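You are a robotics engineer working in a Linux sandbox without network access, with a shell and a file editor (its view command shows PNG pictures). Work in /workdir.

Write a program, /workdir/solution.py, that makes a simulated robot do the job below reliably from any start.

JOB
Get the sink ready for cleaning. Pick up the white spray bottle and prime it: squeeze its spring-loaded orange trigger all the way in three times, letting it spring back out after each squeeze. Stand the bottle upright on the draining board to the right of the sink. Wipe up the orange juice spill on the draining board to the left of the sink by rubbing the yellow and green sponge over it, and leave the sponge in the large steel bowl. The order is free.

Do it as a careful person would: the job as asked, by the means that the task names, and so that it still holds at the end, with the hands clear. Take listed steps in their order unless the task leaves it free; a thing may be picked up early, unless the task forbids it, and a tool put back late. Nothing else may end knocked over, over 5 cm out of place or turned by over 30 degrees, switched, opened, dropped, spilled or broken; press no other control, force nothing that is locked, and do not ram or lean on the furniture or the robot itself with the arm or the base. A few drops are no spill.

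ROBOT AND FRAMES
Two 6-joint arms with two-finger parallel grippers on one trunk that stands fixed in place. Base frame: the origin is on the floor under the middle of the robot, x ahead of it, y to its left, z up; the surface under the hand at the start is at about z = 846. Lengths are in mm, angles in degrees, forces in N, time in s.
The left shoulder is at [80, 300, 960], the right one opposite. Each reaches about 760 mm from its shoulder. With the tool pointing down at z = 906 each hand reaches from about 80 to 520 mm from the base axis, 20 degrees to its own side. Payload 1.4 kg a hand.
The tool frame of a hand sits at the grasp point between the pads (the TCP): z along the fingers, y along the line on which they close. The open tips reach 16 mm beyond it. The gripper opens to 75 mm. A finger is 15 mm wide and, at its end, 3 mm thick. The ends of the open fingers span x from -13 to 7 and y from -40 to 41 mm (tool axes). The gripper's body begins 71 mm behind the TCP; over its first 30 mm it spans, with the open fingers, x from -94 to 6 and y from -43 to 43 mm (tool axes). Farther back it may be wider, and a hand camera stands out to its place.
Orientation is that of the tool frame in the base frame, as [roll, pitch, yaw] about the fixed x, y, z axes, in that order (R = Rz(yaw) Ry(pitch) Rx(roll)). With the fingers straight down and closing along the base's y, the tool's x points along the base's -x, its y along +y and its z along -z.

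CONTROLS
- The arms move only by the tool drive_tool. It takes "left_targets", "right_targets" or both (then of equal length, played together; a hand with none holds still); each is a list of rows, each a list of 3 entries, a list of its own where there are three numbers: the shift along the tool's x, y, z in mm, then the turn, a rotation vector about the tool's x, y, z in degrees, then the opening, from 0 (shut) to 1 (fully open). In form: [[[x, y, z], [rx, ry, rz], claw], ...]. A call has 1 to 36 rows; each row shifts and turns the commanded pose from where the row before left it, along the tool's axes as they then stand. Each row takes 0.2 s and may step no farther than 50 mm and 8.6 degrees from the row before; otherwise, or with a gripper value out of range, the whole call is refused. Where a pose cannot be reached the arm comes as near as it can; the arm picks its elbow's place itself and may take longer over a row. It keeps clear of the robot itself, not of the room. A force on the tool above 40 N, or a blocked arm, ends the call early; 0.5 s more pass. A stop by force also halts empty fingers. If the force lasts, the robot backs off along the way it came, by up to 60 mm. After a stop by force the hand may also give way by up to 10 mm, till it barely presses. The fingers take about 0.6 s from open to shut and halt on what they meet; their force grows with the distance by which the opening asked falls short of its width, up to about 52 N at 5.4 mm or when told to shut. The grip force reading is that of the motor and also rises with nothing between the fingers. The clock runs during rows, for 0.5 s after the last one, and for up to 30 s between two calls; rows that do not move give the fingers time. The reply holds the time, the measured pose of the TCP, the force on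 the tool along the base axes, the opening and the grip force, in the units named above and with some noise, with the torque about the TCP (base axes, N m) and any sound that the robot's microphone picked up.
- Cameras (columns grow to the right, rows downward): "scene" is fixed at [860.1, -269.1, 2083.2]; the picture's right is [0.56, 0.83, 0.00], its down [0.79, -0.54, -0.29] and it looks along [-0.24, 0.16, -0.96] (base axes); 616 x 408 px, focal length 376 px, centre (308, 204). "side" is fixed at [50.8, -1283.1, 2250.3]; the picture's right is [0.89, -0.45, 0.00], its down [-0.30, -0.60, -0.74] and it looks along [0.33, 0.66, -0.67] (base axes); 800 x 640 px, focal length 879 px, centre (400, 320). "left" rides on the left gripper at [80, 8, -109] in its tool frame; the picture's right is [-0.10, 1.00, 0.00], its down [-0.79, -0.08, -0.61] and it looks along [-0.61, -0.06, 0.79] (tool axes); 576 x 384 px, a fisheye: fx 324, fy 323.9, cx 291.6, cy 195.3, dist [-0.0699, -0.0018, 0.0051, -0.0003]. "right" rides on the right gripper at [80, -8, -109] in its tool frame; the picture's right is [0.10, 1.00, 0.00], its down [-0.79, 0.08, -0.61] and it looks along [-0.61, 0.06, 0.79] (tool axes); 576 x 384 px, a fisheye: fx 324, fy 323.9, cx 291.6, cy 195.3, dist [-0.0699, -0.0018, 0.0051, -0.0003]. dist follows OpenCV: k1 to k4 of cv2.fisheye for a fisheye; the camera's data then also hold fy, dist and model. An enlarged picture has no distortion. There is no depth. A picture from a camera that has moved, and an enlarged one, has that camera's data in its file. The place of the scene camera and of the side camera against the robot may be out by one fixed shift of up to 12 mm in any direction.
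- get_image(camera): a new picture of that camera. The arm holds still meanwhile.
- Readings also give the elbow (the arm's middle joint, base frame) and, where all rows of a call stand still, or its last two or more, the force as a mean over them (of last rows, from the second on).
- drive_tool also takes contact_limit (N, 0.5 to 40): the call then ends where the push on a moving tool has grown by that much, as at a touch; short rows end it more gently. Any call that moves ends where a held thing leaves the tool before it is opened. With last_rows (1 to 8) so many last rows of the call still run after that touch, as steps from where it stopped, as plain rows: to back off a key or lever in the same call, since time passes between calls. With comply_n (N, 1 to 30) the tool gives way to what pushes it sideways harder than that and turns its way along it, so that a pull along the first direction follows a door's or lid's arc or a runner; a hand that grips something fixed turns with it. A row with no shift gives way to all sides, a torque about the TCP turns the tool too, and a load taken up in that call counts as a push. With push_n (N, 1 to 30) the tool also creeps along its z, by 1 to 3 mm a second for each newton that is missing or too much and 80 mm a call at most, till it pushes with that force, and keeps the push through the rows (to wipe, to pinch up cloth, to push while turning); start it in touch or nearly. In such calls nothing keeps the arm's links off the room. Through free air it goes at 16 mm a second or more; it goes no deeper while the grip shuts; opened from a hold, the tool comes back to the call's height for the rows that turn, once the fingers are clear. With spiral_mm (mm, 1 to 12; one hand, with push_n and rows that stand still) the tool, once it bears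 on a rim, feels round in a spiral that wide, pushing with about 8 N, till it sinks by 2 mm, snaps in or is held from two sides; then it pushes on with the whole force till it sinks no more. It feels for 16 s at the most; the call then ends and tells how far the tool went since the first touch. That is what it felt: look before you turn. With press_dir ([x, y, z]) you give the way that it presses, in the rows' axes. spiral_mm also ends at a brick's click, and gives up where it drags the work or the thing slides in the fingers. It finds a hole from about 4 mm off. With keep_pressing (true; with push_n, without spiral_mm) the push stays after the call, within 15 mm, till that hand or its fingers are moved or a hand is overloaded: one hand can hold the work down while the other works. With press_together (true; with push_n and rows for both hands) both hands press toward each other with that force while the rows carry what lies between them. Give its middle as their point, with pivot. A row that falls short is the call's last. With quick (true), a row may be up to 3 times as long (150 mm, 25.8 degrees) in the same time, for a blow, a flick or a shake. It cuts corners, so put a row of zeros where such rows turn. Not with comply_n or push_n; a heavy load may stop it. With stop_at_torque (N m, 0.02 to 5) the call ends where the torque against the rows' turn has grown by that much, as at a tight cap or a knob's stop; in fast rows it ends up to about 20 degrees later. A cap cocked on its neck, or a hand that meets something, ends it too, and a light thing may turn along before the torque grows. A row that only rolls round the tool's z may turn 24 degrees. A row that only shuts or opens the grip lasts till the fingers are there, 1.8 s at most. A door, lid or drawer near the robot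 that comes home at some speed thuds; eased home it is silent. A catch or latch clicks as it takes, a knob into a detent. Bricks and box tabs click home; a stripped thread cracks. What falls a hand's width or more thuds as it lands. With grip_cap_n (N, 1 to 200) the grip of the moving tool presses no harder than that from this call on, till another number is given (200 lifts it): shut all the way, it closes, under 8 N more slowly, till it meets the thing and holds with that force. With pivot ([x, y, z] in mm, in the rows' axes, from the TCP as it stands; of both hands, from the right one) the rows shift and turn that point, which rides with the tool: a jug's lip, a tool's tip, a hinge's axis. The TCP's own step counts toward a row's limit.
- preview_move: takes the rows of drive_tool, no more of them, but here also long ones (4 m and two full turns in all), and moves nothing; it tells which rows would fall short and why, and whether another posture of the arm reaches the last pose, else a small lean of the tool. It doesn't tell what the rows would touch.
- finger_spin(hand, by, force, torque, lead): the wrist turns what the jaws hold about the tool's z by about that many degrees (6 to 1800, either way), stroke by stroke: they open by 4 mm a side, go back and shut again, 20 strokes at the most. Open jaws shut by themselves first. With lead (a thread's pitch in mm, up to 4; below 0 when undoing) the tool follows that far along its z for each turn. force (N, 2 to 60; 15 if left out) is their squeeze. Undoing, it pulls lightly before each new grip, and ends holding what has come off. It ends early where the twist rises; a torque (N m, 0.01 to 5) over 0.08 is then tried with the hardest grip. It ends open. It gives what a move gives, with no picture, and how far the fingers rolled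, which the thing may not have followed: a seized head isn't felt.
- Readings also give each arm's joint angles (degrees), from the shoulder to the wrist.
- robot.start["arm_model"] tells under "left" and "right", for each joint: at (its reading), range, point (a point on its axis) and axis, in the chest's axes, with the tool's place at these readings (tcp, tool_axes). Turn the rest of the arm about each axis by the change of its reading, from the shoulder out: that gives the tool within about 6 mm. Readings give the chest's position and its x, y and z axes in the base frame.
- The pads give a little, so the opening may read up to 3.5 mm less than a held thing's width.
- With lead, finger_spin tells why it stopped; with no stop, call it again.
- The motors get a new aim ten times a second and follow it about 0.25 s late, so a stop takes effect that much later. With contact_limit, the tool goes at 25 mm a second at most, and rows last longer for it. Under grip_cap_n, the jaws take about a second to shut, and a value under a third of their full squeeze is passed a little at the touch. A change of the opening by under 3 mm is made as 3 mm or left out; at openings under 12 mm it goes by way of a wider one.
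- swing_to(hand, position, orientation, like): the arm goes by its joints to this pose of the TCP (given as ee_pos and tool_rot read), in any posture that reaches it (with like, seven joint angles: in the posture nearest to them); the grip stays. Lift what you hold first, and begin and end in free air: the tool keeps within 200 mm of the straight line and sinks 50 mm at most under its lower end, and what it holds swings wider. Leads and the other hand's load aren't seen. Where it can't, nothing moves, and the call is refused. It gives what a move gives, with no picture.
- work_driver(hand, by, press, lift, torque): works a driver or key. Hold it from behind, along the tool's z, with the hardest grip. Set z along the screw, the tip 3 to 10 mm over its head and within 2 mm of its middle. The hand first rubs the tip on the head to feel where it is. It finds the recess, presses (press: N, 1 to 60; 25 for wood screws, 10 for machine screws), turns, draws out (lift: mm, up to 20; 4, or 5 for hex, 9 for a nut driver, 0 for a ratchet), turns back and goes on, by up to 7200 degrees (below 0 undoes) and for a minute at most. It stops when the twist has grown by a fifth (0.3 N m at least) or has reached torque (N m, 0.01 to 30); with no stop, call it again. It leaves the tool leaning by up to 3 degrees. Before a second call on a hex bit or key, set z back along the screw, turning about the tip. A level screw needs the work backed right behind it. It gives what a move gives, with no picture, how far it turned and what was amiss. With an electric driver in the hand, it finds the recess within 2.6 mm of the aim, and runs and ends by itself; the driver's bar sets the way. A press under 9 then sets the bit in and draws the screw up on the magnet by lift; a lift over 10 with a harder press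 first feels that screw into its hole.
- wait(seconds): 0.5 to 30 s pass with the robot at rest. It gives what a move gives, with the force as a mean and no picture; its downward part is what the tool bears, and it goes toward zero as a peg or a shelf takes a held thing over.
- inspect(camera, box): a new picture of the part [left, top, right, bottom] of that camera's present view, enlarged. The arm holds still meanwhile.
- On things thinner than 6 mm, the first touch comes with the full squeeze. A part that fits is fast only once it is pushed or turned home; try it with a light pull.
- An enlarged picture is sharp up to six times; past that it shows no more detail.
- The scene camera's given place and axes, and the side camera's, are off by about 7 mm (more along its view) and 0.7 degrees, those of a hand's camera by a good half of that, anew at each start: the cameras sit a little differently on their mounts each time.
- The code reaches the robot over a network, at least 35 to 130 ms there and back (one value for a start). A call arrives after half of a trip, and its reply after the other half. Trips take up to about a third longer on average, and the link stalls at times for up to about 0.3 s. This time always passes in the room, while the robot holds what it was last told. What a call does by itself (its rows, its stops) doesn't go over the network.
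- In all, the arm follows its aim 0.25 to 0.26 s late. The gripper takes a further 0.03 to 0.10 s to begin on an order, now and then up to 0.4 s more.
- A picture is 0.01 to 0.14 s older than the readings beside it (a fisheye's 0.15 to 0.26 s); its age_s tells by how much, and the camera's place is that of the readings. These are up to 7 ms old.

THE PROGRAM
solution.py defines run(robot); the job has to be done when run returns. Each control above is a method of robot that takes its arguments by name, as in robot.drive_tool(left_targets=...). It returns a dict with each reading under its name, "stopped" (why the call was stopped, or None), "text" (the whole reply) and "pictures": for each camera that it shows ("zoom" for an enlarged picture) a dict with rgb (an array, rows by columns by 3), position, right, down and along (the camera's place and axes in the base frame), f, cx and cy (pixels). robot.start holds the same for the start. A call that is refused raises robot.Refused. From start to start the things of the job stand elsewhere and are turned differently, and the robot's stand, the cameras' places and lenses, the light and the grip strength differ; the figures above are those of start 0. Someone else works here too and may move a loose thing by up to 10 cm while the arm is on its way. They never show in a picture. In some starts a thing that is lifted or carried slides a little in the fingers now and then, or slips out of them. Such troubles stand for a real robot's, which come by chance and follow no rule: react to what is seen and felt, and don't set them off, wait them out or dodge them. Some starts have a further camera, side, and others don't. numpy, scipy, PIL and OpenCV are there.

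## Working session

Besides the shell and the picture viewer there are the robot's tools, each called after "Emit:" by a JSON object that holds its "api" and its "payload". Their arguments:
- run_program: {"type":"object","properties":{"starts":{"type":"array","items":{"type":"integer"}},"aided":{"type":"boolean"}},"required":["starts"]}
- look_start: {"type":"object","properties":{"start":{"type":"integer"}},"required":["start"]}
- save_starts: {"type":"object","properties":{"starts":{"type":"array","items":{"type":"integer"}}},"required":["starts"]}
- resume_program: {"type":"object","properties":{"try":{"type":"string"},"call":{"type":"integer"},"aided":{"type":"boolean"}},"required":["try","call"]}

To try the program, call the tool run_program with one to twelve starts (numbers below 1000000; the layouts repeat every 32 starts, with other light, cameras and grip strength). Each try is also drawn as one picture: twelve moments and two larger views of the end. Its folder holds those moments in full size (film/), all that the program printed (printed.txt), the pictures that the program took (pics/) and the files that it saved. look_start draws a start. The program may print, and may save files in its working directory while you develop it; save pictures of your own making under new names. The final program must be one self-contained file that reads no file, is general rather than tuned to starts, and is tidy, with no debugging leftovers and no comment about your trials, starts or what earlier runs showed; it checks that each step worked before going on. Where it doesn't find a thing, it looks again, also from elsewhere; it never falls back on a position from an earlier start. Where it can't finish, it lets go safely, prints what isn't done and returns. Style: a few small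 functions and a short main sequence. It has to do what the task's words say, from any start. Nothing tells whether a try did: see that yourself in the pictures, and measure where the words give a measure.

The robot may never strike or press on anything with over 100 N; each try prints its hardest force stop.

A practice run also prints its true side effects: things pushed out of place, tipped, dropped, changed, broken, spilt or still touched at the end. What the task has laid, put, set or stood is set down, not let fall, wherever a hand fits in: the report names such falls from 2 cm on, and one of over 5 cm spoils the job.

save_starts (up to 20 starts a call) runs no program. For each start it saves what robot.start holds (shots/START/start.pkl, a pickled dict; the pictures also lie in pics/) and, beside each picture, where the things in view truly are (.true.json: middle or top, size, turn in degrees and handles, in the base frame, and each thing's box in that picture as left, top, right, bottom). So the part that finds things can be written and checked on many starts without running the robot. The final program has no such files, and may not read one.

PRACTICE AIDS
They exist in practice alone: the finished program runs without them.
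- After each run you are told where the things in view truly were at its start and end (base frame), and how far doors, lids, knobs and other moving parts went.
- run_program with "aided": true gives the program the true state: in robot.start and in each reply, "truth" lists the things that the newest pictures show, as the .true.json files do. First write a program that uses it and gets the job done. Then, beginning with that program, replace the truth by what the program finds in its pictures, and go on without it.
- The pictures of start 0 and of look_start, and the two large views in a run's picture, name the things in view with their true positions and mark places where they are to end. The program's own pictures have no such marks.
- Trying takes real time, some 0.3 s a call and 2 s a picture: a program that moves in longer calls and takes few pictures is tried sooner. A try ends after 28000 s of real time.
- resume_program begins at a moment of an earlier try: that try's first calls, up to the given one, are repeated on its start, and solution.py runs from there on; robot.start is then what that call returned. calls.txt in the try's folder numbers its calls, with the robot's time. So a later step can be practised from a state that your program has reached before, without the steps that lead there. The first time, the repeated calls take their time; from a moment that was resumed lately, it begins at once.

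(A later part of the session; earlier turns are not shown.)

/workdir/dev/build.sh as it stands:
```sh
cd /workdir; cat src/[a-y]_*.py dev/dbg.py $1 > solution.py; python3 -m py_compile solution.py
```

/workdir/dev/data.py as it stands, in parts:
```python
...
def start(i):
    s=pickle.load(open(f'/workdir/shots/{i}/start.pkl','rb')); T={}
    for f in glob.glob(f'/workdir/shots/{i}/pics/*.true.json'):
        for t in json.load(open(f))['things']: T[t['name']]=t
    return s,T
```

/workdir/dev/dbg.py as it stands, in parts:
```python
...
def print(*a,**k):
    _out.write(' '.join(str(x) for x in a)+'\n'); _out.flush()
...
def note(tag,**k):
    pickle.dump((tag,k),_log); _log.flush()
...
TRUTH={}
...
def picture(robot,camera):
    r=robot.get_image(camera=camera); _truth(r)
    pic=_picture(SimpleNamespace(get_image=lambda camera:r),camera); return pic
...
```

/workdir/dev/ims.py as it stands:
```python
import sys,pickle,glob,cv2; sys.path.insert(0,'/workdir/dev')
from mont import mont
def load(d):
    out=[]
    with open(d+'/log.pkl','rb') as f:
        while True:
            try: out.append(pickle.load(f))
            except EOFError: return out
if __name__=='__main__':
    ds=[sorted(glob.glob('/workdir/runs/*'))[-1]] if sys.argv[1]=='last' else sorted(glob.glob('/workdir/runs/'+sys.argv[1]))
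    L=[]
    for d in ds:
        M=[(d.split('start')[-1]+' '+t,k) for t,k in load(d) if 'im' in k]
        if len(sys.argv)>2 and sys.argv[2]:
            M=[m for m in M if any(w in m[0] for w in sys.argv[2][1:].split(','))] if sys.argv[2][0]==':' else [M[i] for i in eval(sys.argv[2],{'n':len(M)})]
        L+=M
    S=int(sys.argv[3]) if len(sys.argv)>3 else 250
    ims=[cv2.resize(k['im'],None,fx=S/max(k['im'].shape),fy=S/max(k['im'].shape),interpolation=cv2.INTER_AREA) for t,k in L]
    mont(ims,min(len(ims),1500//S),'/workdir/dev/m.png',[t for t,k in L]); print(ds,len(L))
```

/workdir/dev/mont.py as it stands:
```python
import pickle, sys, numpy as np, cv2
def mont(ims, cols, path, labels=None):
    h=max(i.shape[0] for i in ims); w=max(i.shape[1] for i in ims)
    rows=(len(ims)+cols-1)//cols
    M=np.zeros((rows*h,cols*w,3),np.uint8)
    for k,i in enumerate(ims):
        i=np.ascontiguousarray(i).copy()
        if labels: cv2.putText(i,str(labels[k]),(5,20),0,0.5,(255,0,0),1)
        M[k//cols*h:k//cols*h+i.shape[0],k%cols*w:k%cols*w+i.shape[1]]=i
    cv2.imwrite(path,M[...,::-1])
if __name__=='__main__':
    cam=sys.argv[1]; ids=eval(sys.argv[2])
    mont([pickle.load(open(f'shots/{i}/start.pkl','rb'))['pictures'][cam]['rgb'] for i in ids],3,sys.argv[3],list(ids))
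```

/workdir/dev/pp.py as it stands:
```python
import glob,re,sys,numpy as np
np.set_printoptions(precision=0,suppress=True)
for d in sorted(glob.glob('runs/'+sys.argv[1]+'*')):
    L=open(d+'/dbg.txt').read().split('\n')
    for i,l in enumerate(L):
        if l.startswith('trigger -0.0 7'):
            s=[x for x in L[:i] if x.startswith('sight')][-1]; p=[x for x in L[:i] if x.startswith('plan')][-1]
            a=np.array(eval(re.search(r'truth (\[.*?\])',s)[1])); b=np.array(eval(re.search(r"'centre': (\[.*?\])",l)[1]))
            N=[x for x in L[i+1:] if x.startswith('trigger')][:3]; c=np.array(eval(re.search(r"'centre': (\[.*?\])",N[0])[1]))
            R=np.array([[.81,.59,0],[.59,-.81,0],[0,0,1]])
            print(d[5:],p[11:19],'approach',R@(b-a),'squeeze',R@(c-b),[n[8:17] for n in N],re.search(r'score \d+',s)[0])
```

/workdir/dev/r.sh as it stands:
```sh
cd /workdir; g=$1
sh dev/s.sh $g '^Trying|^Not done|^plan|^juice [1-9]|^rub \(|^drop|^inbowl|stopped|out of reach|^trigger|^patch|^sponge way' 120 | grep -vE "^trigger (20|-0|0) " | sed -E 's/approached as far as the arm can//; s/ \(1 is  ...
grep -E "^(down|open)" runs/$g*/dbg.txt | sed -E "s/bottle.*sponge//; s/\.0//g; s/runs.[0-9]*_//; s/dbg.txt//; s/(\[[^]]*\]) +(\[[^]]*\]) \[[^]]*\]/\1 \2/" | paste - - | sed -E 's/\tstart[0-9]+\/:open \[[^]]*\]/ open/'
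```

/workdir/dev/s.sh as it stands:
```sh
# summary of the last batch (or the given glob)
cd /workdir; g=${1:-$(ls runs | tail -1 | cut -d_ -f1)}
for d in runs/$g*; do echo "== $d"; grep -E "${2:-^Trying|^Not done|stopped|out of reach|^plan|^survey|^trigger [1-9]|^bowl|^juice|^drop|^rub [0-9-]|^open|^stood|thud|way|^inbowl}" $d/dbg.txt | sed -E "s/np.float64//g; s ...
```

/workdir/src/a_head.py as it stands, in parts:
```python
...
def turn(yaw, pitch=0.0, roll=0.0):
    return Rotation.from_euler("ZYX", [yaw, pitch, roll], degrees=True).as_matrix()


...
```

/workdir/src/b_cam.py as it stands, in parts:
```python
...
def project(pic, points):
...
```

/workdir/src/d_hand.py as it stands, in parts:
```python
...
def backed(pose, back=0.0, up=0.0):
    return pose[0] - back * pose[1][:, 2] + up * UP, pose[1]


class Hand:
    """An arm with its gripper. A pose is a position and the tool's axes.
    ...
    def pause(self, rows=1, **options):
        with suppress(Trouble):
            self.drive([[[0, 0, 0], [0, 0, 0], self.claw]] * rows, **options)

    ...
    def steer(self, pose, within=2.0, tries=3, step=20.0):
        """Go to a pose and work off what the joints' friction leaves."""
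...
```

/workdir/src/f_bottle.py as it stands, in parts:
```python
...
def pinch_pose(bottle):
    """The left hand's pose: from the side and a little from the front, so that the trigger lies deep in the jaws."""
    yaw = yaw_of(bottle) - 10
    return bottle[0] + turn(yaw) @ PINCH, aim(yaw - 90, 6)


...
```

Emit:
{"api": "run_program", "payload": {"starts": [142,143,149,151,152,153,154,155,158,161], "aided": true}}

```text
start 142: the program ran to its end; ended at 319 s after 170 calls; force stops 0; side effects: none; picture: runs/030_start142/film.png
truly, at the start (base frame, mm): spray bottle middle [555.0, -3.0, 832.0], turned 26.0 degrees; spray bottle trigger middle [522.0, -19.0, 922.0], turned to -0.0 degrees (shut 0.0, open 20.0); right draining board top [605.0, -335.0, 846.0], turned -90.0 degrees; sponge middle [400.0, 509.0, 863.0]; large steel bowl middle [675.0, 471.0, 919.0], turned -90.0 degrees; black cupboard door middle [321.0, 331.0, 473.0], turned to 0.0 degrees (shut 0.0, open 92.0); white cupboard door middle [321.0, -211.0, 473.0], turned to 0.0 degrees (shut 0.0, open 110.0)
truly, at the end (base frame, mm): spray bottle middle [510.0, -331.0, 981.0], turned 179.0 degrees; spray bottle trigger middle [546.0, -331.0, 1072.0], turned to -0.0 degrees (shut 0.0, open 20.0); right draining board top [605.0, -335.0, 846.0], turned -90.0 degrees; sponge middle [720.0, 432.0, 872.0]; large steel bowl middle [675.0, 471.0, 919.0], turned -90.0 degrees; stop cock middle [203.0, 652.0, 1160.0], turned to 90.0 degrees (shut 0.0, open 90.0)
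truly, parts that move: spray bottle trigger turns from 0 (shut) to 20 (open) degrees: -0 at the start, -0 to 20 on the way, -0 at the end; black cupboard door turns from 0 (shut) to 92 (open) degrees: 0 at the start, 0 to 0 on the way, 0 at the end; white cupboard door turns from 0 (shut) to 110 (open) degrees: 0 at the start, 0 to 0 on the way, 0 at the end; stop cock turns from 0 (shut) to 90 (open) degrees: 90 at the start, 90 to 90 on the way, 90 at the end; tap lever turns from 0 (shut) to 90 (open) degrees: 0 at the start, 0 to 0 on the way, 0 at the end; socket switch turns from -9 (shut) to 9 (open) degrees: -9 at the start, -9 to -9 on the way, -9 at the end

start 143: the program ran to its end; ended at 362 s after 203 calls; force stops 0; side effects: none; picture: runs/030_start143/film.png
truly, at the start (base frame, mm): spray bottle middle [499.0, 104.0, 832.0], turned 52.0 degrees; spray bottle trigger middle [477.0, 75.0, 922.0], turned to -0.0 degrees (shut 0.0, open 20.0); right draining board top [605.0, -335.0, 846.0], turned -90.0 degrees; sponge middle [394.0, 462.0, 863.0]; large steel bowl middle [670.0, 477.0, 919.0], turned 92.0 degrees; black cupboard door middle [321.0, 331.0, 473.0], turned to 0.0 degrees (shut 0.0, open 92.0); white cupboard door middle [321.0, -211.0, 473.0], turned to 0.0 degrees (shut 0.0, open 110.0)
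truly, at the end (base frame, mm): spray bottle middle [524.0, -307.0, 981.0], turned 179.0 degrees; spray bottle trigger middle [561.0, -307.0, 1072.0], turned to -0.0 degrees (shut 0.0, open 20.0); right draining board top [605.0, -335.0, 846.0], turned -90.0 degrees; sponge middle [713.0, 451.0, 870.0]; large steel bowl middle [670.0, 477.0, 919.0], turned 92.0 degrees; stop cock middle [203.0, 652.0, 1160.0], turned to 90.0 degrees (shut 0.0, open 90.0)
truly, parts that move: spray bottle trigger turns from 0 (shut) to 20 (open) degrees: -0 at the start, -0 to 20 on the way, -0 at the end; black cupboard door turns from 0 (shut) to 92 (open) degrees: 0 at the start, 0 to 0 on the way, 0 at the end; white cupboard door turns from 0 (shut) to 110 (open) degrees: 0 at the start, 0 to 0 on the way, 0 at the end; stop cock turns from 0 (shut) to 90 (open) degrees: 90 at the start, 90 to 90 on the way, 90 at the end; tap lever turns from 0 (shut) to 90 (open) degrees: 0 at the start, 0 to 0 on the way, 0 at the end

start 149: the program ran to its end; ended at 268 s after 167 calls; force stops 0; side effects: none; picture: runs/030_start149/film.png
truly, at the start (base frame, mm): spray bottle middle [576.0, -117.0, 832.0], turned -137.0 degrees; spray bottle trigger middle [603.0, -92.0, 922.0], turned to -0.0 degrees (shut 0.0, open 20.0); right draining board top [605.0, -435.0, 846.0], turned -90.0 degrees; sponge middle [393.0, 401.0, 863.0]; large steel bowl middle [675.0, 371.0, 919.0], turned -90.0 degrees; black cupboard door middle [321.0, 231.0, 473.0], turned to 0.0 degrees (shut 0.0, open 92.0); white cupboard door middle [321.0, -311.0, 473.0], turned to 0.0 degrees (shut 0.0, open 110.0); stop cock middle [203.0, 552.0, 1160.0], turned to 90.0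 degrees (shut 0.0, open 90.0)
truly, at the end (base frame, mm): spray bottle middle [527.0, -432.0, 981.0], turned -179.0 degrees; spray bottle trigger middle [564.0, -432.0, 1072.0], turned to -0.0 degrees (shut 0.0, open 20.0); right draining board top [605.0, -435.0, 846.0], turned -90.0 degrees; sponge middle [732.0, 378.0, 872.0]; large steel bowl middle [675.0, 371.0, 919.0], turned -90.0 degrees; stop cock middle [203.0, 552.0, 1160.0], turned to 90.0 degrees (shut 0.0, open 90.0)
truly, parts that move: spray bottle trigger turns from 0 (shut) to 20 (open) degrees: -0 at the start, -0 to 20 on the way, -0 at the end; black cupboard door turns from 0 (shut) to 92 (open) degrees: 0 at the start, 0 to 0 on the way, 0 at the end; white cupboard door turns from 0 (shut) to 110 (open) degrees: 0 at the start, 0 to 0 on the way, 0 at the end; stop cock turns from 0 (shut) to 90 (open) degrees: 90 at the start, 90 to 90 on the way, 90 at the end; tap lever turns from 0 (shut) to 90 (open) degrees: 0 at the start, 0 to 0 on the way, 0 at the end

start 151: the program ran to its end; ended at 232 s after 137 calls; force stops 0; side effects: none; picture: runs/030_start151/film.png
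truly, at the start (base frame, mm): spray bottle middle [564.0, 7.0, 832.0], turned -120.0 degrees; spray bottle trigger middle [582.0, 39.0, 922.0], turned to -0.0 degrees (shut 0.0, open 20.0); right draining board top [605.0, -335.0, 846.0], turned -90.0 degrees; sponge middle [400.0, 509.0, 863.0]; large steel bowl middle [675.0, 471.0, 919.0], turned -90.0 degrees; black cupboard door middle [321.0, 331.0, 473.0], turned to 0.0 degrees (shut 0.0, open 92.0)
truly, at the end (base frame, mm): spray bottle middle [524.0, -328.0, 981.0], turned 179.0 degrees; spray bottle trigger middle [561.0, -328.0, 1072.0], turned to -0.0 degrees (shut 0.0, open 20.0); right draining board top [605.0, -335.0, 846.0], turned -90.0 degrees; sponge middle [721.0, 495.0, 870.0]; large steel bowl middle [675.0, 471.0, 919.0], turned -90.0 degrees; stop cock middle [203.0, 652.0, 1160.0], turned to 90.0 degrees (shut 0.0, open 90.0)
truly, parts that move: spray bottle trigger turns from 0 (shut) to 20 (open) degrees: -0 at the start, -0 to 20 on the way, -0 at the end; black cupboard door turns from 0 (shut) to 92 (open) degrees: 0 at the start, 0 to 0 on the way, 0 at the end; stop cock turns from 0 (shut) to 90 (open) degrees: 90 at the start, 90 to 90 on the way, 90 at the end; white cupboard door turns from 0 (shut) to 110 (open) degrees: 0 at the start, 0 to 0 on the way, 0 at the end; tap lever turns from 0 (shut) to 90 (open) degrees: 0 at the start, 0 to 0 on the way, 0 at the end

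start 152: the program ran to its end; ended at 247 s after 142 calls; force stops 0; side effects: none; picture: runs/030_start152/film.png
truly, at the start (base frame, mm): spray bottle middle [516.0, 32.0, 832.0], turned -132.0 degrees; spray bottle trigger middle [540.0, 59.0, 922.0], turned to -0.0 degrees (shut 0.0, open 20.0); right draining board top [605.0, -335.0, 846.0], turned -90.0 degrees; sponge middle [406.0, 549.0, 863.0]; large steel bowl middle [675.0, 471.0, 919.0], turned -90.0 degrees; black cupboard door middle [321.0, 331.0, 473.0], turned to 0.0 degrees (shut 0.0, open 92.0); white cupboard door middle [321.0, -211.0, 473.0], turned to 0.0 degrees (shut 0.0, open 110.0)
truly, at the end (base frame, mm): spray bottle middle [529.0, -332.0, 981.0], turned -180.0 degrees; spray bottle trigger middle [566.0, -331.0, 1072.0], turned to -0.0 degrees (shut 0.0, open 20.0); right draining board top [605.0, -335.0, 846.0], turned -90.0 degrees; sponge middle [722.0, 476.0, 884.0]; large steel bowl middle [675.0, 471.0, 919.0], turned -90.0 degrees; stop cock middle [203.0, 652.0, 1160.0], turned to 90.0 degrees (shut 0.0, open 90.0)
truly, parts that move: spray bottle trigger turns from 0 (shut) to 20 (open) degrees: -0 at the start, -0 to 20 on the way, -0 at the end; black cupboard door turns from 0 (shut) to 92 (open) degrees: 0 at the start, 0 to 0 on the way, 0 at the end; white cupboard door turns from 0 (shut) to 110 (open) degrees: 0 at the start, 0 to 0 on the way, 0 at the end; stop cock turns from 0 (shut) to 90 (open) degrees: 90 at the start, 90 to 90 on the way, 90 at the end; tap lever turns from 0 (shut) to 90 (open) degrees: 0 at the start, 0 to 0 on the way, 0 at the end

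start 153: the program ran to its end; ended at 306 s after 172 calls; force stops 0; side effects: none; picture: runs/030_start153/film.png
truly, at the start (base frame, mm): spray bottle middle [556.0, 34.0, 832.0], turned -27.0 degrees; spray bottle trigger middle [523.0, 51.0, 922.0], turned to -0.0 degrees (shut 0.0, open 20.0); right draining board top [605.0, -285.0, 846.0], turned -90.0 degrees; sponge middle [397.0, 588.0, 863.0]; large steel bowl middle [675.0, 521.0, 919.0], turned -90.0 degrees; black cupboard door middle [321.0, 381.0, 473.0], turned to 0.0 degrees (shut 0.0, open 92.0); white cupboard door middle [321.0, -161.0, 473.0], turned to 0.0 degrees (shut 0.0, open 110.0)
truly, at the end (base frame, mm): spray bottle middle [522.0, -284.0, 981.0], turned 180.0 degrees; spray bottle trigger middle [559.0, -284.0, 1072.0], turned to -0.0 degrees (shut 0.0, open 20.0); right draining board top [605.0, -285.0, 846.0], turned -90.0 degrees; sponge middle [739.0, 564.0, 875.0]; large steel bowl middle [675.0, 521.0, 919.0], turned -90.0 degrees; stop cock middle [203.0, 702.0, 1160.0], turned to 90.0 degrees (shut 0.0, open 90.0)
truly, parts that move: spray bottle trigger turns from 0 (shut) to 20 (open) degrees: -0 at the start, -0 to 20 on the way, -0 at the end; black cupboard door turns from 0 (shut) to 92 (open) degrees: 0 at the start, 0 to 0 on the way, 0 at the end; white cupboard door turns from 0 (shut) to 110 (open) degrees: 0 at the start, 0 to 0 on the way, 0 at the end; stop cock turns from 0 (shut) to 90 (open) degrees: 90 at the start, 90 to 90 on the way, 90 at the end; tap lever turns from 0 (shut) to 90 (open) degrees: 0 at the start, 0 to 0 on the way, 0 at the end

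start 154: the program ran to its end; ended at 417 s after 225 calls; force stops 0; side effects: none; picture: runs/030_start154/film.png
truly, at the start (base frame, mm): spray bottle middle [618.0, -67.0, 832.0], turned 101.0 degrees; spray bottle trigger middle [626.0, -103.0, 922.0], turned to -0.0 degrees (shut 0.0, open 20.0); right draining board top [605.0, -335.0, 846.0], turned -90.0 degrees; sponge middle [409.0, 555.0, 864.0]; large steel bowl middle [675.0, 471.0, 919.0], turned -90.0 degrees; black cupboard door middle [321.0, 331.0, 473.0], turned to 0.0 degrees (shut 0.0, open 92.0); white cupboard door middle [321.0, -211.0, 473.0], turned to 0.0 degrees (shut 0.0, open 110.0)
truly, at the end (base frame, mm): spray bottle middle [523.0, -337.0, 981.0], turned -180.0 degrees; spray bottle trigger middle [560.0, -337.0, 1072.0], turned to -0.0 degrees (shut 0.0, open 20.0); right draining board top [605.0, -335.0, 846.0], turned -90.0 degrees; sponge middle [716.0, 430.0, 872.0]; large steel bowl middle [675.0, 471.0, 919.0], turned -90.0 degrees; stop cock middle [203.0, 652.0, 1160.0], turned to 90.0 degrees (shut 0.0, open 90.0)
truly, parts that move: spray bottle trigger turns from 0 (shut) to 20 (open) degrees: -0 at the start, -0 to 20 on the way, -0 at the end; black cupboard door turns from 0 (shut) to 92 (open) degrees: 0 at the start, 0 to 0 on the way, 0 at the end; white cupboard door turns from 0 (shut) to 110 (open) degrees: 0 at the start, 0 to 0 on the way, 0 at the end; stop cock turns from 0 (shut) to 90 (open) degrees: 90 at the start, 90 to 90 on the way, 90 at the end; tap lever turns from 0 (shut) to 90 (open) degrees: 0 at the start, 0 to 0 on the way, 0 at the end

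start 155: the program ran to its end; ended at 307 s after 175 calls; force stops 0; side effects: none; picture: runs/030_start155/film.png
truly, at the start (base frame, mm): spray bottle middle [708.0, 28.0, 832.0], turned -4.0 degrees; spray bottle trigger middle [671.0, 31.0, 922.0], turned to -0.0 degrees (shut 0.0, open 20.0); right draining board top [655.0, -335.0, 846.0], turned -90.0 degrees; sponge middle [449.0, 552.0, 863.0]; large steel bowl middle [725.0, 471.0, 919.0], turned -90.0 degrees; black cupboard door middle [371.0, 331.0, 473.0], turned to 0.0 degrees (shut 0.0, open 92.0); white cupboard door middle [371.0, -211.0, 473.0], turned to 0.0 degrees (shut 0.0, open 110.0)
truly, at the end (base frame, mm): spray bottle middle [555.0, -335.0, 981.0], turned -180.0 degrees; spray bottle trigger middle [592.0, -335.0, 1072.0], turned to -0.0 degrees (shut 0.0, open 20.0); right draining board top [655.0, -335.0, 846.0], turned -90.0 degrees; sponge middle [790.0, 430.0, 880.0]; large steel bowl middle [725.0, 471.0, 919.0], turned -90.0 degrees; stop cock middle [253.0, 652.0, 1160.0], turned to 90.0 degrees (shut 0.0, open 90.0)
truly, parts that move: spray bottle trigger turns from 0 (shut) to 20 (open) degrees: -0 at the start, -0 to 20 on the way, -0 at the end; black cupboard door turns from 0 (shut) to 92 (open) degrees: 0 at the start, 0 to 0 on the way, 0 at the end; white cupboard door turns from 0 (shut) to 110 (open) degrees: 0 at the start, 0 to 0 on the way, 0 at the end; stop cock turns from 0 (shut) to 90 (open) degrees: 90 at the start, 90 to 90 on the way, 90 at the end; tap lever turns from 0 (shut) to 90 (open) degrees: 0 at the start, 0 to 0 on the way, 0 at the end; socket switch turns from -9 (shut) to 9 (open) degrees: -9 at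 the start, -9 to -9 on the way, -9 at the end

start 158: the program ran to its end; ended at 229 s after 137 calls; force stops 0; side effects: none; picture: runs/030_start158/film.png
truly, at the start (base frame, mm): spray bottle middle [589.0, -129.0, 832.0], turned 152.0 degrees; spray bottle trigger middle [622.0, -146.0, 922.0], turned to -0.0 degrees (shut 0.0, open 20.0); right draining board top [605.0, -435.0, 846.0], turned -90.0 degrees; sponge middle [394.0, 422.0, 863.0]; large steel bowl middle [675.0, 371.0, 919.0], turned -90.0 degrees; black cupboard door middle [321.0, 231.0, 473.0], turned to 0.0 degrees (shut 0.0, open 92.0); white cupboard door middle [321.0, -311.0, 473.0], turned to 0.0 degrees (shut 0.0, open 110.0); stop cock middle [203.0, 552.0, 1160.0], turned to 90.0 degrees (shut 0.0, open 90.0)
truly, at the end (base frame, mm): spray bottle middle [541.0, -415.0, 981.0], turned 180.0 degrees; spray bottle trigger middle [577.0, -416.0, 1072.0], turned to -0.0 degrees (shut 0.0, open 20.0); right draining board top [605.0, -435.0, 846.0], turned -90.0 degrees; sponge middle [729.0, 365.0, 871.0]; large steel bowl middle [675.0, 371.0, 919.0], turned -90.0 degrees
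truly, parts that move: spray bottle trigger turns from 0 (shut) to 20 (open) degrees: -0 at the start, -0 to 20 on the way, -0 at the end; black cupboard door turns from 0 (shut) to 92 (open) degrees: 0 at the start, 0 to 0 on the way, 0 at the end; white cupboard door turns from 0 (shut) to 110 (open) degrees: 0 at the start, 0 to 0 on the way, 0 at the end; stop cock turns from 0 (shut) to 90 (open) degrees: 90 at the start, 90 to 90 on the way, 90 at the end; tap lever turns from 0 (shut) to 90 (open) degrees: 0 at the start, 0 to 0 on the way, 0 at the end

start 161: the program ran to its end; ended at 297 s after 170 calls; force stops 0; side effects: none; picture: runs/030_start161/film.png
truly, at the start (base frame, mm): spray bottle middle [457.0, 8.0, 832.0], turned 90.0 degrees; spray bottle trigger middle [457.0, -28.0, 922.0], turned to -0.0 degrees (shut 0.0, open 20.0); right draining board top [605.0, -435.0, 846.0], turned -90.0 degrees; sponge middle [376.0, 363.0, 862.0]; large steel bowl middle [675.0, 371.0, 919.0], turned -90.0 degrees; stop cock middle [203.0, 552.0, 1160.0], turned to 90.0 degrees (shut 0.0, open 90.0); black cupboard door middle [321.0, 231.0, 473.0], turned to 0.0 degrees (shut 0.0, open 92.0); white cupboard door middle [321.0, -311.0, 473.0], turned to 0.0 degrees (shut 0.0, open 110.0)
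truly, at the end (base frame, mm): spray bottle middle [533.0, -427.0, 981.0], turned 178.0 degrees; spray bottle trigger middle [569.0, -428.0, 1072.0], turned to -0.0 degrees (shut 0.0, open 20.0); right draining board top [605.0, -435.0, 846.0], turned -90.0 degrees; sponge middle [732.0, 364.0, 871.0]; large steel bowl middle [675.0, 371.0, 919.0], turned -90.0 degrees; stop cock middle [203.0, 552.0, 1160.0], turned to 90.0 degrees (shut 0.0, open 90.0)
truly, parts that move: spray bottle trigger turns from 0 (shut) to 20 (open) degrees: -0 at the start, -0 to 20 on the way, -0 at the end; stop cock turns from 0 (shut) to 90 (open) degrees: 90 at the start, 90 to 90 on the way, 90 at the end; black cupboard door turns from 0 (shut) to 92 (open) degrees: 0 at the start, 0 to 0 on the way, 0 at the end; white cupboard door turns from 0 (shut) to 110 (open) degrees: 0 at the start, 0 to 0 on the way, 0 at the end; tap lever turns from 0 (shut) to 90 (open) degrees: 0 at the start, 0 to 0 on the way, 0 at the end
```

```bash
cd /workdir; sh dev/r.sh 030 | sed -E 's/drop \[[^|]*\|//; s/plan [^|]*\|//g; s/patch[^|]*\|//; s/ bowl \[\[[^]]*\], 0\]//g; s/runs.030_start//' | cut -c1-330; python3 dev/pp.py 030 | cut -c10-; grep -h "^back" runs/030*/dbg.txt | awk '{printf "%s ",$2}'
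```

```text
142| l t90.6 ['left hand out of reach, : row 1 (row 1: joint 4 at its end (1 is at the shoul|sponge way -11 54 -14 0 52|juice 2216|juice 4200|rub (20, 25) 15.2|inbowl 9636|
143| l t40.3 ['left hand out of reach, : row 10 (row 10: joint 4 at its end (1 is at the sho| l t67.2 ['stopped in row 6 (left hand): the held thing left the tool|Trying again: stopped in row 6 (left hand): the held thing left the tool.|sponge way 8 54 -14 0 52|juice 1436|juice 3604|rub (20, 20) 20.0|inbowl 8220|
149|sponge way -51 70 -14 6 16|sponge way 0 54 -14 0 55|juice 2368|juice 3888|rub (20, 30) 17.1|inbowl 9228|
151|sponge way 41 54 -14 0 15|juice 2948|juice 4012|rub (20, 45) 16.5|inbowl 9980|
152|sponge way -3 54 -14 0 29|juice 3584|juice 3488|rub (10, 45) 18.5|inbowl 3368|
153|sponge way 38 54 -14 0 25|juice 3212|juice 3812|rub (10, 50) 18.6| l t296.1 ["left hand out of reach, : row 1 (row 1: the arm can't take that pose from th|inbowl 7232|
154| r t135.6 ['stopped in row 11 (right hand): the held thing left the tool|Trying again: stopped in row 11 (right hand): the held thing left the tool.| l t136.4 ['stopped in row 1 (right hand): the held thing left the tool|Trying again: the bottle is not where it was.|sponge way 65 54 -14 0 20|juice 1728|juice 3732|rub (0, 20)
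155|sponge way 65 54 -14 0 20|juice 2196|juice 4168|rub (10, 35) 16.6|inbowl 8652|
158|sponge way 34 54 -14 0 34|juice 232|juice 3412|rub (0, 20) 19.2|inbowl 9668|
161|sponge way 88 54 -14 0 35|juice 2576|juice 3296|rub (10, 30) 17.3|inbowl 8684|
start142/:down [703.3 430.  906.3] [719, 422, 892] open [720, 432, 872]
start143/:down [693.4 449.2 895.7] [711, 441, 885] open [713, 451, 870]
start149/:down [713.4 380.8 892.6] [729, 385, 876] open [732, 378, 872]
start151/:down [702.5 497.1 902.8] [716, 504, 876] open [721, 495, 870]
start152/:down [715.9 474.8 886.9] [736, 504, 893] open [727, 503, 888]
start153/:down [712.5 553.  909.2] [730, 566, 880] open [739, 564, 875]
start154/:down [698.  428.1 894.1] [713, 418, 889] open [716, 430, 872]
start155/:down [769.  438.1 903.8] [788, 423, 886] open [790, 430, 880]
start158/:down [720.7 354.2 891.7] [726, 352, 878] open [729, 365, 871]
start161/:down [709.1 363.6 893.4] [729, 372, 880] open [732, 364, 871]
142 (0, 40)  approach [0. 0. 0.] squeeze [ 1. -0.  1.] ['20.0 51.8', '20.0 51.8', '20.0 52.1'] score 1181
143 (-12, 40 approach [ 1. -1.  0.] squeeze [1. 1. 1.] ['20.0 53.2', '20.0 53.3', '20.0 53.3'] score 1257
149 (0, 40)  approach [1. 1. 0.] squeeze [ 1. -1.  1.] ['20.0 52.9', '20.0 52.6', '20.0 52.6'] score 965
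151 (0, 40)  approach [1. 1. 0.] squeeze [0. 0. 1.] ['20.0 53.2', '20.0 53.6', '20.0 53.6'] score 1105
152 (0, 40)  approach [0. 0. 1.] squeeze [ 1. -0.  1.] ['20.0 51.1', '20.0 51.1', '20.0 50.8'] score 1243
153 (0, 35)  approach [ 1. -1.  1.] squeeze [2. 0. 1.] ['20.0 49.3', '20.0 49.4', '20.0 49.4'] score 1243
154 (0, 35)  approach [0. 0. 1.] squeeze [2. 1. 0.] ['20.0 51.8', '20.0 51.3', '20.0 51.3'] score 1389
155 (-12, 30 approach [0. 0. 0.] squeeze [2. 2. 2.] ['20.0 50.5', '20.0 50.5', '20.0 50.8'] score 1201
158 (0, 40)  approach [-5. 19.  0.] squeeze [ 3. -0.  1.] ['20.0 51.5', '20.0 51.2', '20.0 51.2'] score 1095
161 (0, 40)  approach [1. 1. 0.] squeeze [ 1. -1.  1.] ['20.0 51.7', '20.0 51.7', '20.0 51.8'] score 1219
-0.0 -0.0 -0.0 -0.0 -0.0 -0.0 -0.0 -0.0 -0.0 -0.0 -0.0 -0.0 -0.0 -0.0 -0.0 -0.0 -0.0 -0.0 -0.0 -0.0 -0.0 -0.0 -0.0 -0.0 -0.0 -0.0 -0.0 -0.0 -0.0 -0.0 
```

```bash
cd /workdir && awk '/^lifted/{p=1} /^back/{exit} p' runs/030_start158/dbg.txt | sed -E "s/ +/ /g; s/\{'name.*'centre': (\[[^]]*\]).*'yaw': ([-0-9.]+).*'tilt': ([0-9.]+).*/\1 \2 \3/" | cut -c1-170; echo; awk '/ r t13[0-9]/{p=1} p' runs/030_start154/dbg.txt | sed -E 's/ +/ /g' | cut -c1-200 | grep -vE "^ [lr] t1[4-6].*\] $" | head -14; echo; grep -B3 -A3 "t296.1" runs/030_start153/dbg.txt | sed -E 's/ +/ /g' | cut -c1-330; python3 dev/ims.py '030_start158' ':pinch,sight' 300
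```

```text
lifted [ 509.4 -143.1 1007.5] bottle [[501.0, -147.0, 883.0], -144.0, 2] sponge [394.0, 422.0, 863.0] [875.0, 850.0, 851.0, 876.0] bowl [[675.0, 371.0, 919.0], 0]
 l t70.2 n12 p[ 470.4 -29.7 1020.2] e[-63.5 6.3 -0.7] lag[ 3.7 -5.6 -2.2] [-0.5 -0.3 0.7] w74.9 g0.0 f[-5.9 3.7 1. ] 
 l t71.3 n2 p[475.3 -32.6 974.4] e[-63.6 5.6 0.1] lag[-1.2 -2.7 -6.4] [-0.4 0.4 -0.1] w74.9 g0.0 f[ 0.9 -1.1 2.4] 
sight left score 1315 [ 500.7 -166.4 985.5] yaw 35.6 in tool [-23.9 -36.9 129.5] truth [501.0, -147.0, 884.0] -144.0 2
 l t76.6 n4 p[484.4 -95.6 970.6] e[-64.8 5.4 0.7] lag[ 1.1 -3.1 -3.3] [ 0.3 0.6 -0.7] w74.9 g0.1 f[-4.6 3.9 0.3] 
 l t77.4 n1 p[485.2 -98.6 967.7] e[-64.5 6.1 0.2] lag[ 1.2 -2.6 -3. ] [ 0.3 0.4 -0.8] w74.9 g0.1 f[-2.7 2.6 0.9] 
sight left score 1371 [ 500.9 -166.3 987.9] yaw 35.4 in tool [-27.2 -14.9 65.3] truth [501.0, -147.0, 885.0] -144.0 2
 l t81.8 n2 p[ 498.6 -125.6 968.7] e[-64.5 5.9 0.1] lag[ 0.9 -2.4 -4.8] [ 0.2 0.6 -0.7] w74.9 g0.1 f[-4.9 4.7 0.7] 
sight left score 1095 [ 502.3 -167. 989.5] yaw 36.2 in tool [-24.6 -14.2 36.6] truth [501.0, -147.0, 885.0] -144.0 2
 l t85.9 n2 p[ 515.7 -155.1 963.8] e[-64.8 6.5 -0.3] lag[ 0.2 -5. -1.9] [ 0.6 0. -0.3] w74.9 g0.1 f[-7.7 9.4 0.4] 
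trigger -0.0 74.9 [508.0, -165.0, 885.0] -146.0 2
 l t88.2 n2 p[ 512.5 -157.7 963.3] e[-65.2 6.8 -1.1] lag[ 3.4 -2.4 -1.4] [ 1. -0.3 0.5] w51.5 g49.3 f[-4.7 5.9 1.6] {'grip_cap_n': 50} ['heard: click']
trigger 20.0 51.5 [510.0, -163.0, 886.0] -146.0 2
 l t90.4 n2 p[ 518.3 -153.2 961.4] e[-63.8 7.1 -0.9] lag[-2.4 -6.9 0.5] [-0.4 -0.6 0.4] w74.6 g0.1 f[-4. 5.7 1.4] {'grip_cap_n': 200} 
 l t91.4 n2 p[ 518.3 -153.2 961.5] e[-63.8 7. -0.9] lag[-2.4 -6.9 0.4] [-0.4 -0.5 0.4] w74.6 g0.1 f[-3.9 5.7 0.9] 

 r t131.3 n2 p[498.2 1.2 957.7] e[10.1 40.4 0.4] lag[-0.8 -1. 2.8] [ 0.1 -0.4 -0.4] w25.3 g12.7 f[2.1 2. 0.1] {'grip_cap_n': 12} 
 r t132.3 n2 p[497.6 5.8 958.2] e[11.8 40.4 2. ] lag[-0.2 -5.6 2.3] [-1.7 -0.4 -2. ] w24.2 g49.8 f[ 1.9 1.4 -0.1] {'grip_cap_n': 200} 
 r t135.6 n11 p[ 502.3 -43. 1028. ] e[35.5 31. -0.8] lag[0. 0. 0.] [0. 0. 0.] w0.0 g39.9 f[-0.6 -0.7 -2.4] ['stopped in row 11 (right hand): the held thing left the tool; the commanded pose is now the
Trying again: stopped in row 11 (right hand): the held thing left the tool.
 l t136.4 n1 p[ 284.5 301.9 1039.2] e[ 0.1 59.6 -0.2] lag[0. 0. 0.] [0. 0. 0.] w75.0 g0.0 f[ 0.5 0.2 -0.3] ['stopped in row 1 (right hand): the held thing left the tool; the commanded pose is now the 
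 l t137.4 n2 p[ 284.5 301.9 1039.2] e[ 0.1 59.6 -0.2] lag[0. 0. 0.] [0. 0. 0.] w75.0 g0.1 f[ 0.3 -0.2 0.2] {'grip_cap_n': 200} 
 r t139.6 n2 p[ 501.2 -42.8 1026.2] e[35.5 31.3 -0.7] lag[0. 0. 0.] [0. 0. 0.] w75.0 g0.0 f[ 0.2 -0.1 -0.6] {'grip_cap_n': 200} 
survey right score 132 [549.9 1.4 915.3] yaw 33.5 in tool [-65.9 -5.7 206.5] truth [490.0, -56.0, 832.0] -145.0 0
survey left score 1441 [490.5 -65. 915.3] yaw 33.2 in tool [ -73.6 -158.7 228. ] truth [490.0, -56.0, 832.0] -145.0 0
plan right (0, 45) 36.0 55.24612202220872
 l t175.7 n6 p[ 282.7 299. 1041.8] e[-0.2 59.2 -0.2] lag[-2.7 1. -1.8] [0.2 0.8 0.2] w75.0 g0.1 f[ 2.2 -1.9 3.8] 
 r t178.0 n8 p[ 412.6 -119.4 1039. ] e[32.7 45.3 -0.2] lag[1. 4. 3.3] [ 0.5 -0.3 0.2] w75.0 g0.0 f[-1.7 -1.6 -1.6] 
 r t179.1 n2 p[ 415.4 -117. 1000.6] e[32.5 44.4 -0.4] lag[-1.8 1.6 -3.3] [0.7 0.6 0.4] w75.0 g0.0 f[1.6 0.5 2.2] 
sight right score 370 [493.7 -39.6 935.8] yaw 35.4 in tool [-29.5 22.9 122.1] truth [490.0, -56.0, 832.0] -145.0 0

 l t293.5 n5 p[710.5 553.2 912.1] e[ 30.7 33.3 -80.3] lag[ 0. -7.2 -7.8] [0. 1.7 0.3] w44.9 g3.6 f[7.4 3.1 1.3] 
 l t294.5 n2 p[712.5 553. 909.2] e[ 30.4 32.2 -80.7] lag[ -2. -7. -16.9] [0.3 2.8 0.7] w44.9 g3.7 f[2.6 1.9 2.2] 
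down [712.5 553. 909.2] bottle [[522.0, -284.0, 981.0], 180.0, 0] sponge [730.0, 566.0, 880.0] [890.0, 892.0, 871.0, 870.0] bowl [[675.0, 521.0, 919.0], 0]
 l t296.1 n2 p[714.7 552. 913.5] e[ 30. 31.4 -81. ] lag[0. 0. 0.] [0. 0. 0.] w75.0 g0.3 f[-0.8 -0.2 -0.2] {'grip_cap_n': 200} ["left hand out of reach, approached as far as the arm can: row 1 (row 1: the arm can't take that pose from this posture; short by 0.0 mm and 3.0 degrees)"]
open [714.7 552. 913.5] bottle [[522.0, -284.0, 981.0], 180.0, 0] sponge [739.0, 564.0, 875.0] [866.0, 875.0, 884.0, 877.0] bowl [[675.0, 521.0, 919.0], 0]
 l t299.2 n12 p[ 668.8 533. 1046.4] e[ 31.1 36.3 -79.8] lag[ 4.3 -1.2 32.9] [-0.4 -1.3 -0.2] w75.0 g0.1 f[3.2 1.5 0. ] 
 l t303.2 n16 p[ 347.3 495.9 1157.9] e[ 3.1 47.4 0.1] lag[ 0.7 0.1 -1.5] [-0.1 -0.4 -0.1] w75.0 g0.1 f[ 0.5 -2.2 -2.2] 
['/workdir/runs/030_start158'] 11
```

View /workdir/dev/m.png

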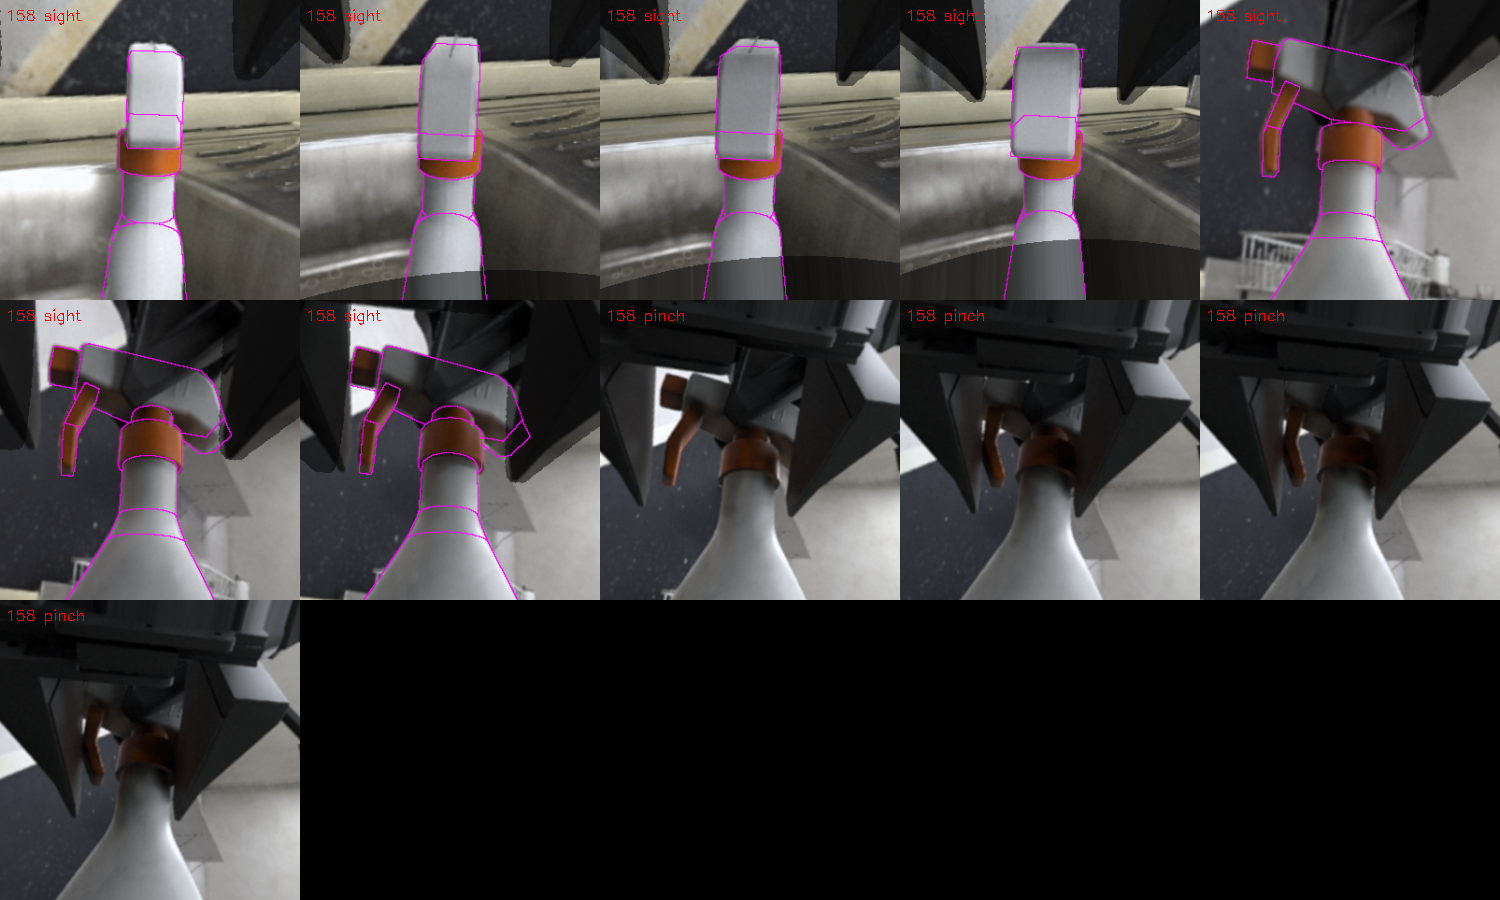

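```bash
cd /workdir && grep -nE " 8[1-6]\.[0-9] s" runs/030_start158/calls.txt; ls runs/030_start158/pics | head -5; cat > dev/x_pinch.py <<'E'
def run(robot):
    h=Hand(robot,'left'); h.pause(); base=h.pose
    b=(np.array([502.3,-167,989.5]),turn(35.6)); goal=pinch_pose(b)
    for back in (25,20,15,10,5,0):
        h.steer(backed(goal,back),within=2); picture(robot,'left'); t=TRUTH['spray bottle']
        print('TEST',back,h.position,t['centre'],t['yaw'],t['tilt'],h.reply['right_ee_pos'],h.reply['right_tool_rot'])
    p=b[0]+[-30,30,60]
    for cam in robot.start.get('pictures',{}): print('cam',cam)
    for cam in ('side','scene'):
        try: pic=picture(robot,cam)
        except Exception as e: continue
        u,v=project(pic,p); k=150*pic['f']/np.linalg.norm(p-pic['position'])
        r=robot.inspect(camera=cam,box=[int(u-k),int(v-k),int(u+k),int(v+k)]); note('z',im=r['pictures']['zoom']['rgb'])
    note('r',im=picture(robot,'right')['rgb'][::-1,::-1]); note('l',im=picture(robot,'left')['rgb'][::-1,::-1])
E
sh dev/build.sh dev/x_pinch.py
```

```text
45:45 81.8 s drive_tool
46:46 82.6 s drive_tool
47:47 82.7 s get_image
48:48 85.9 s drive_tool
49:49 86.8 s drive_tool
50:50 86.9 s get_image
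000_left.json
000_left.png
000_right.json
000_right.png
000_scene.json
```

Emit:
{"api": "resume_program", "payload": {"try": "030_start158", "call": 46, "aided": true}}

```text
start 158: the program ran to its end; ended at 93 s after 22 calls; force stops 0; side effects: spray is still touched; sponge was laid on the spill, not wiped over it; picture: runs/031_start158/film.png
truly, at the start (base frame, mm): spray bottle middle [589.0, -129.0, 832.0], turned 152.0 degrees; spray bottle trigger middle [622.0, -146.0, 922.0], turned to -0.0 degrees (shut 0.0, open 20.0); right draining board top [605.0, -435.0, 846.0], turned -90.0 degrees; sponge middle [394.0, 422.0, 863.0]; large steel bowl middle [675.0, 371.0, 919.0], turned -90.0 degrees; black cupboard door middle [321.0, 231.0, 473.0], turned to 0.0 degrees (shut 0.0, open 92.0); white cupboard door middle [321.0, -311.0, 473.0], turned to 0.0 degrees (shut 0.0, open 110.0); stop cock middle [203.0, 552.0, 1160.0], turned to 90.0 degrees (shut 0.0, open 90.0)
truly, at the end (base frame, mm): spray bottle middle [509.0, -165.0, 886.0], turned -146.0 degrees; spray bottle trigger middle [541.0, -142.0, 975.0], turned to -0.0 degrees (shut 0.0, open 20.0); right draining board top [605.0, -435.0, 846.0], turned -90.0 degrees; sponge middle [394.0, 422.0, 863.0]; large steel bowl middle [675.0, 371.0, 919.0], turned -90.0 degrees; tap lever middle [865.0, -62.0, 1234.0], turned to 0.0 degrees (shut 0.0, open 90.0)
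truly, parts that move: spray bottle trigger turns from 0 (shut) to 20 (open) degrees: -0 at the start, -0 to -0 on the way, -0 at the end; black cupboard door turns from 0 (shut) to 92 (open) degrees: 0 at the start, 0 to 0 on the way, 0 at the end; white cupboard door turns from 0 (shut) to 110 (open) degrees: 0 at the start, 0 to 0 on the way, 0 at the end; stop cock turns from 0 (shut) to 90 (open) degrees: 90 at the start, 90 to 90 on the way, 90 at the end; tap lever turns from 0 (shut) to 90 (open) degrees: 0 at the start, 0 to 0 on the way, 0 at the end
```

```bash
cd /workdir && grep TEST runs/031_start158/dbg.txt; python3 dev/ims.py '031_start158' '' 500
```

```text
TEST 25 [ 504.4 -134.7  966.8] [501.0, -147.0, 885.0] -144.0 2 [509.5, -143.3, 1009.3] [179.7, 49.8, -144.3]
TEST 20 [ 506.5 -139.4  966.5] [501.0, -147.0, 886.0] -144.0 2 [509.6, -143.4, 1009.4] [179.8, 49.8, -144.3]
TEST 15 [ 509.2 -142.7  965.2] [503.0, -150.0, 886.0] -144.0 2 [510.1, -144.4, 1009.6] [-179.9, 49.8, -144.2]
TEST 10 [ 511.4 -147.2  964.5] [505.0, -155.0, 886.0] -145.0 2 [511.2, -148.0, 1009.5] [-179.1, 49.7, -144.0]
TEST 5 [ 513.5 -152.4  963.4] [507.0, -160.0, 886.0] -145.0 2 [512.7, -151.5, 1009.7] [-178.3, 49.6, -143.8]
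TEST 0 [ 515.1 -156.4  963. ] [509.0, -165.0, 886.0] -146.0 2 [514.3, -155.3, 1009.6] [-177.5, 49.4, -143.6]
['/workdir/runs/031_start158'] 4
```

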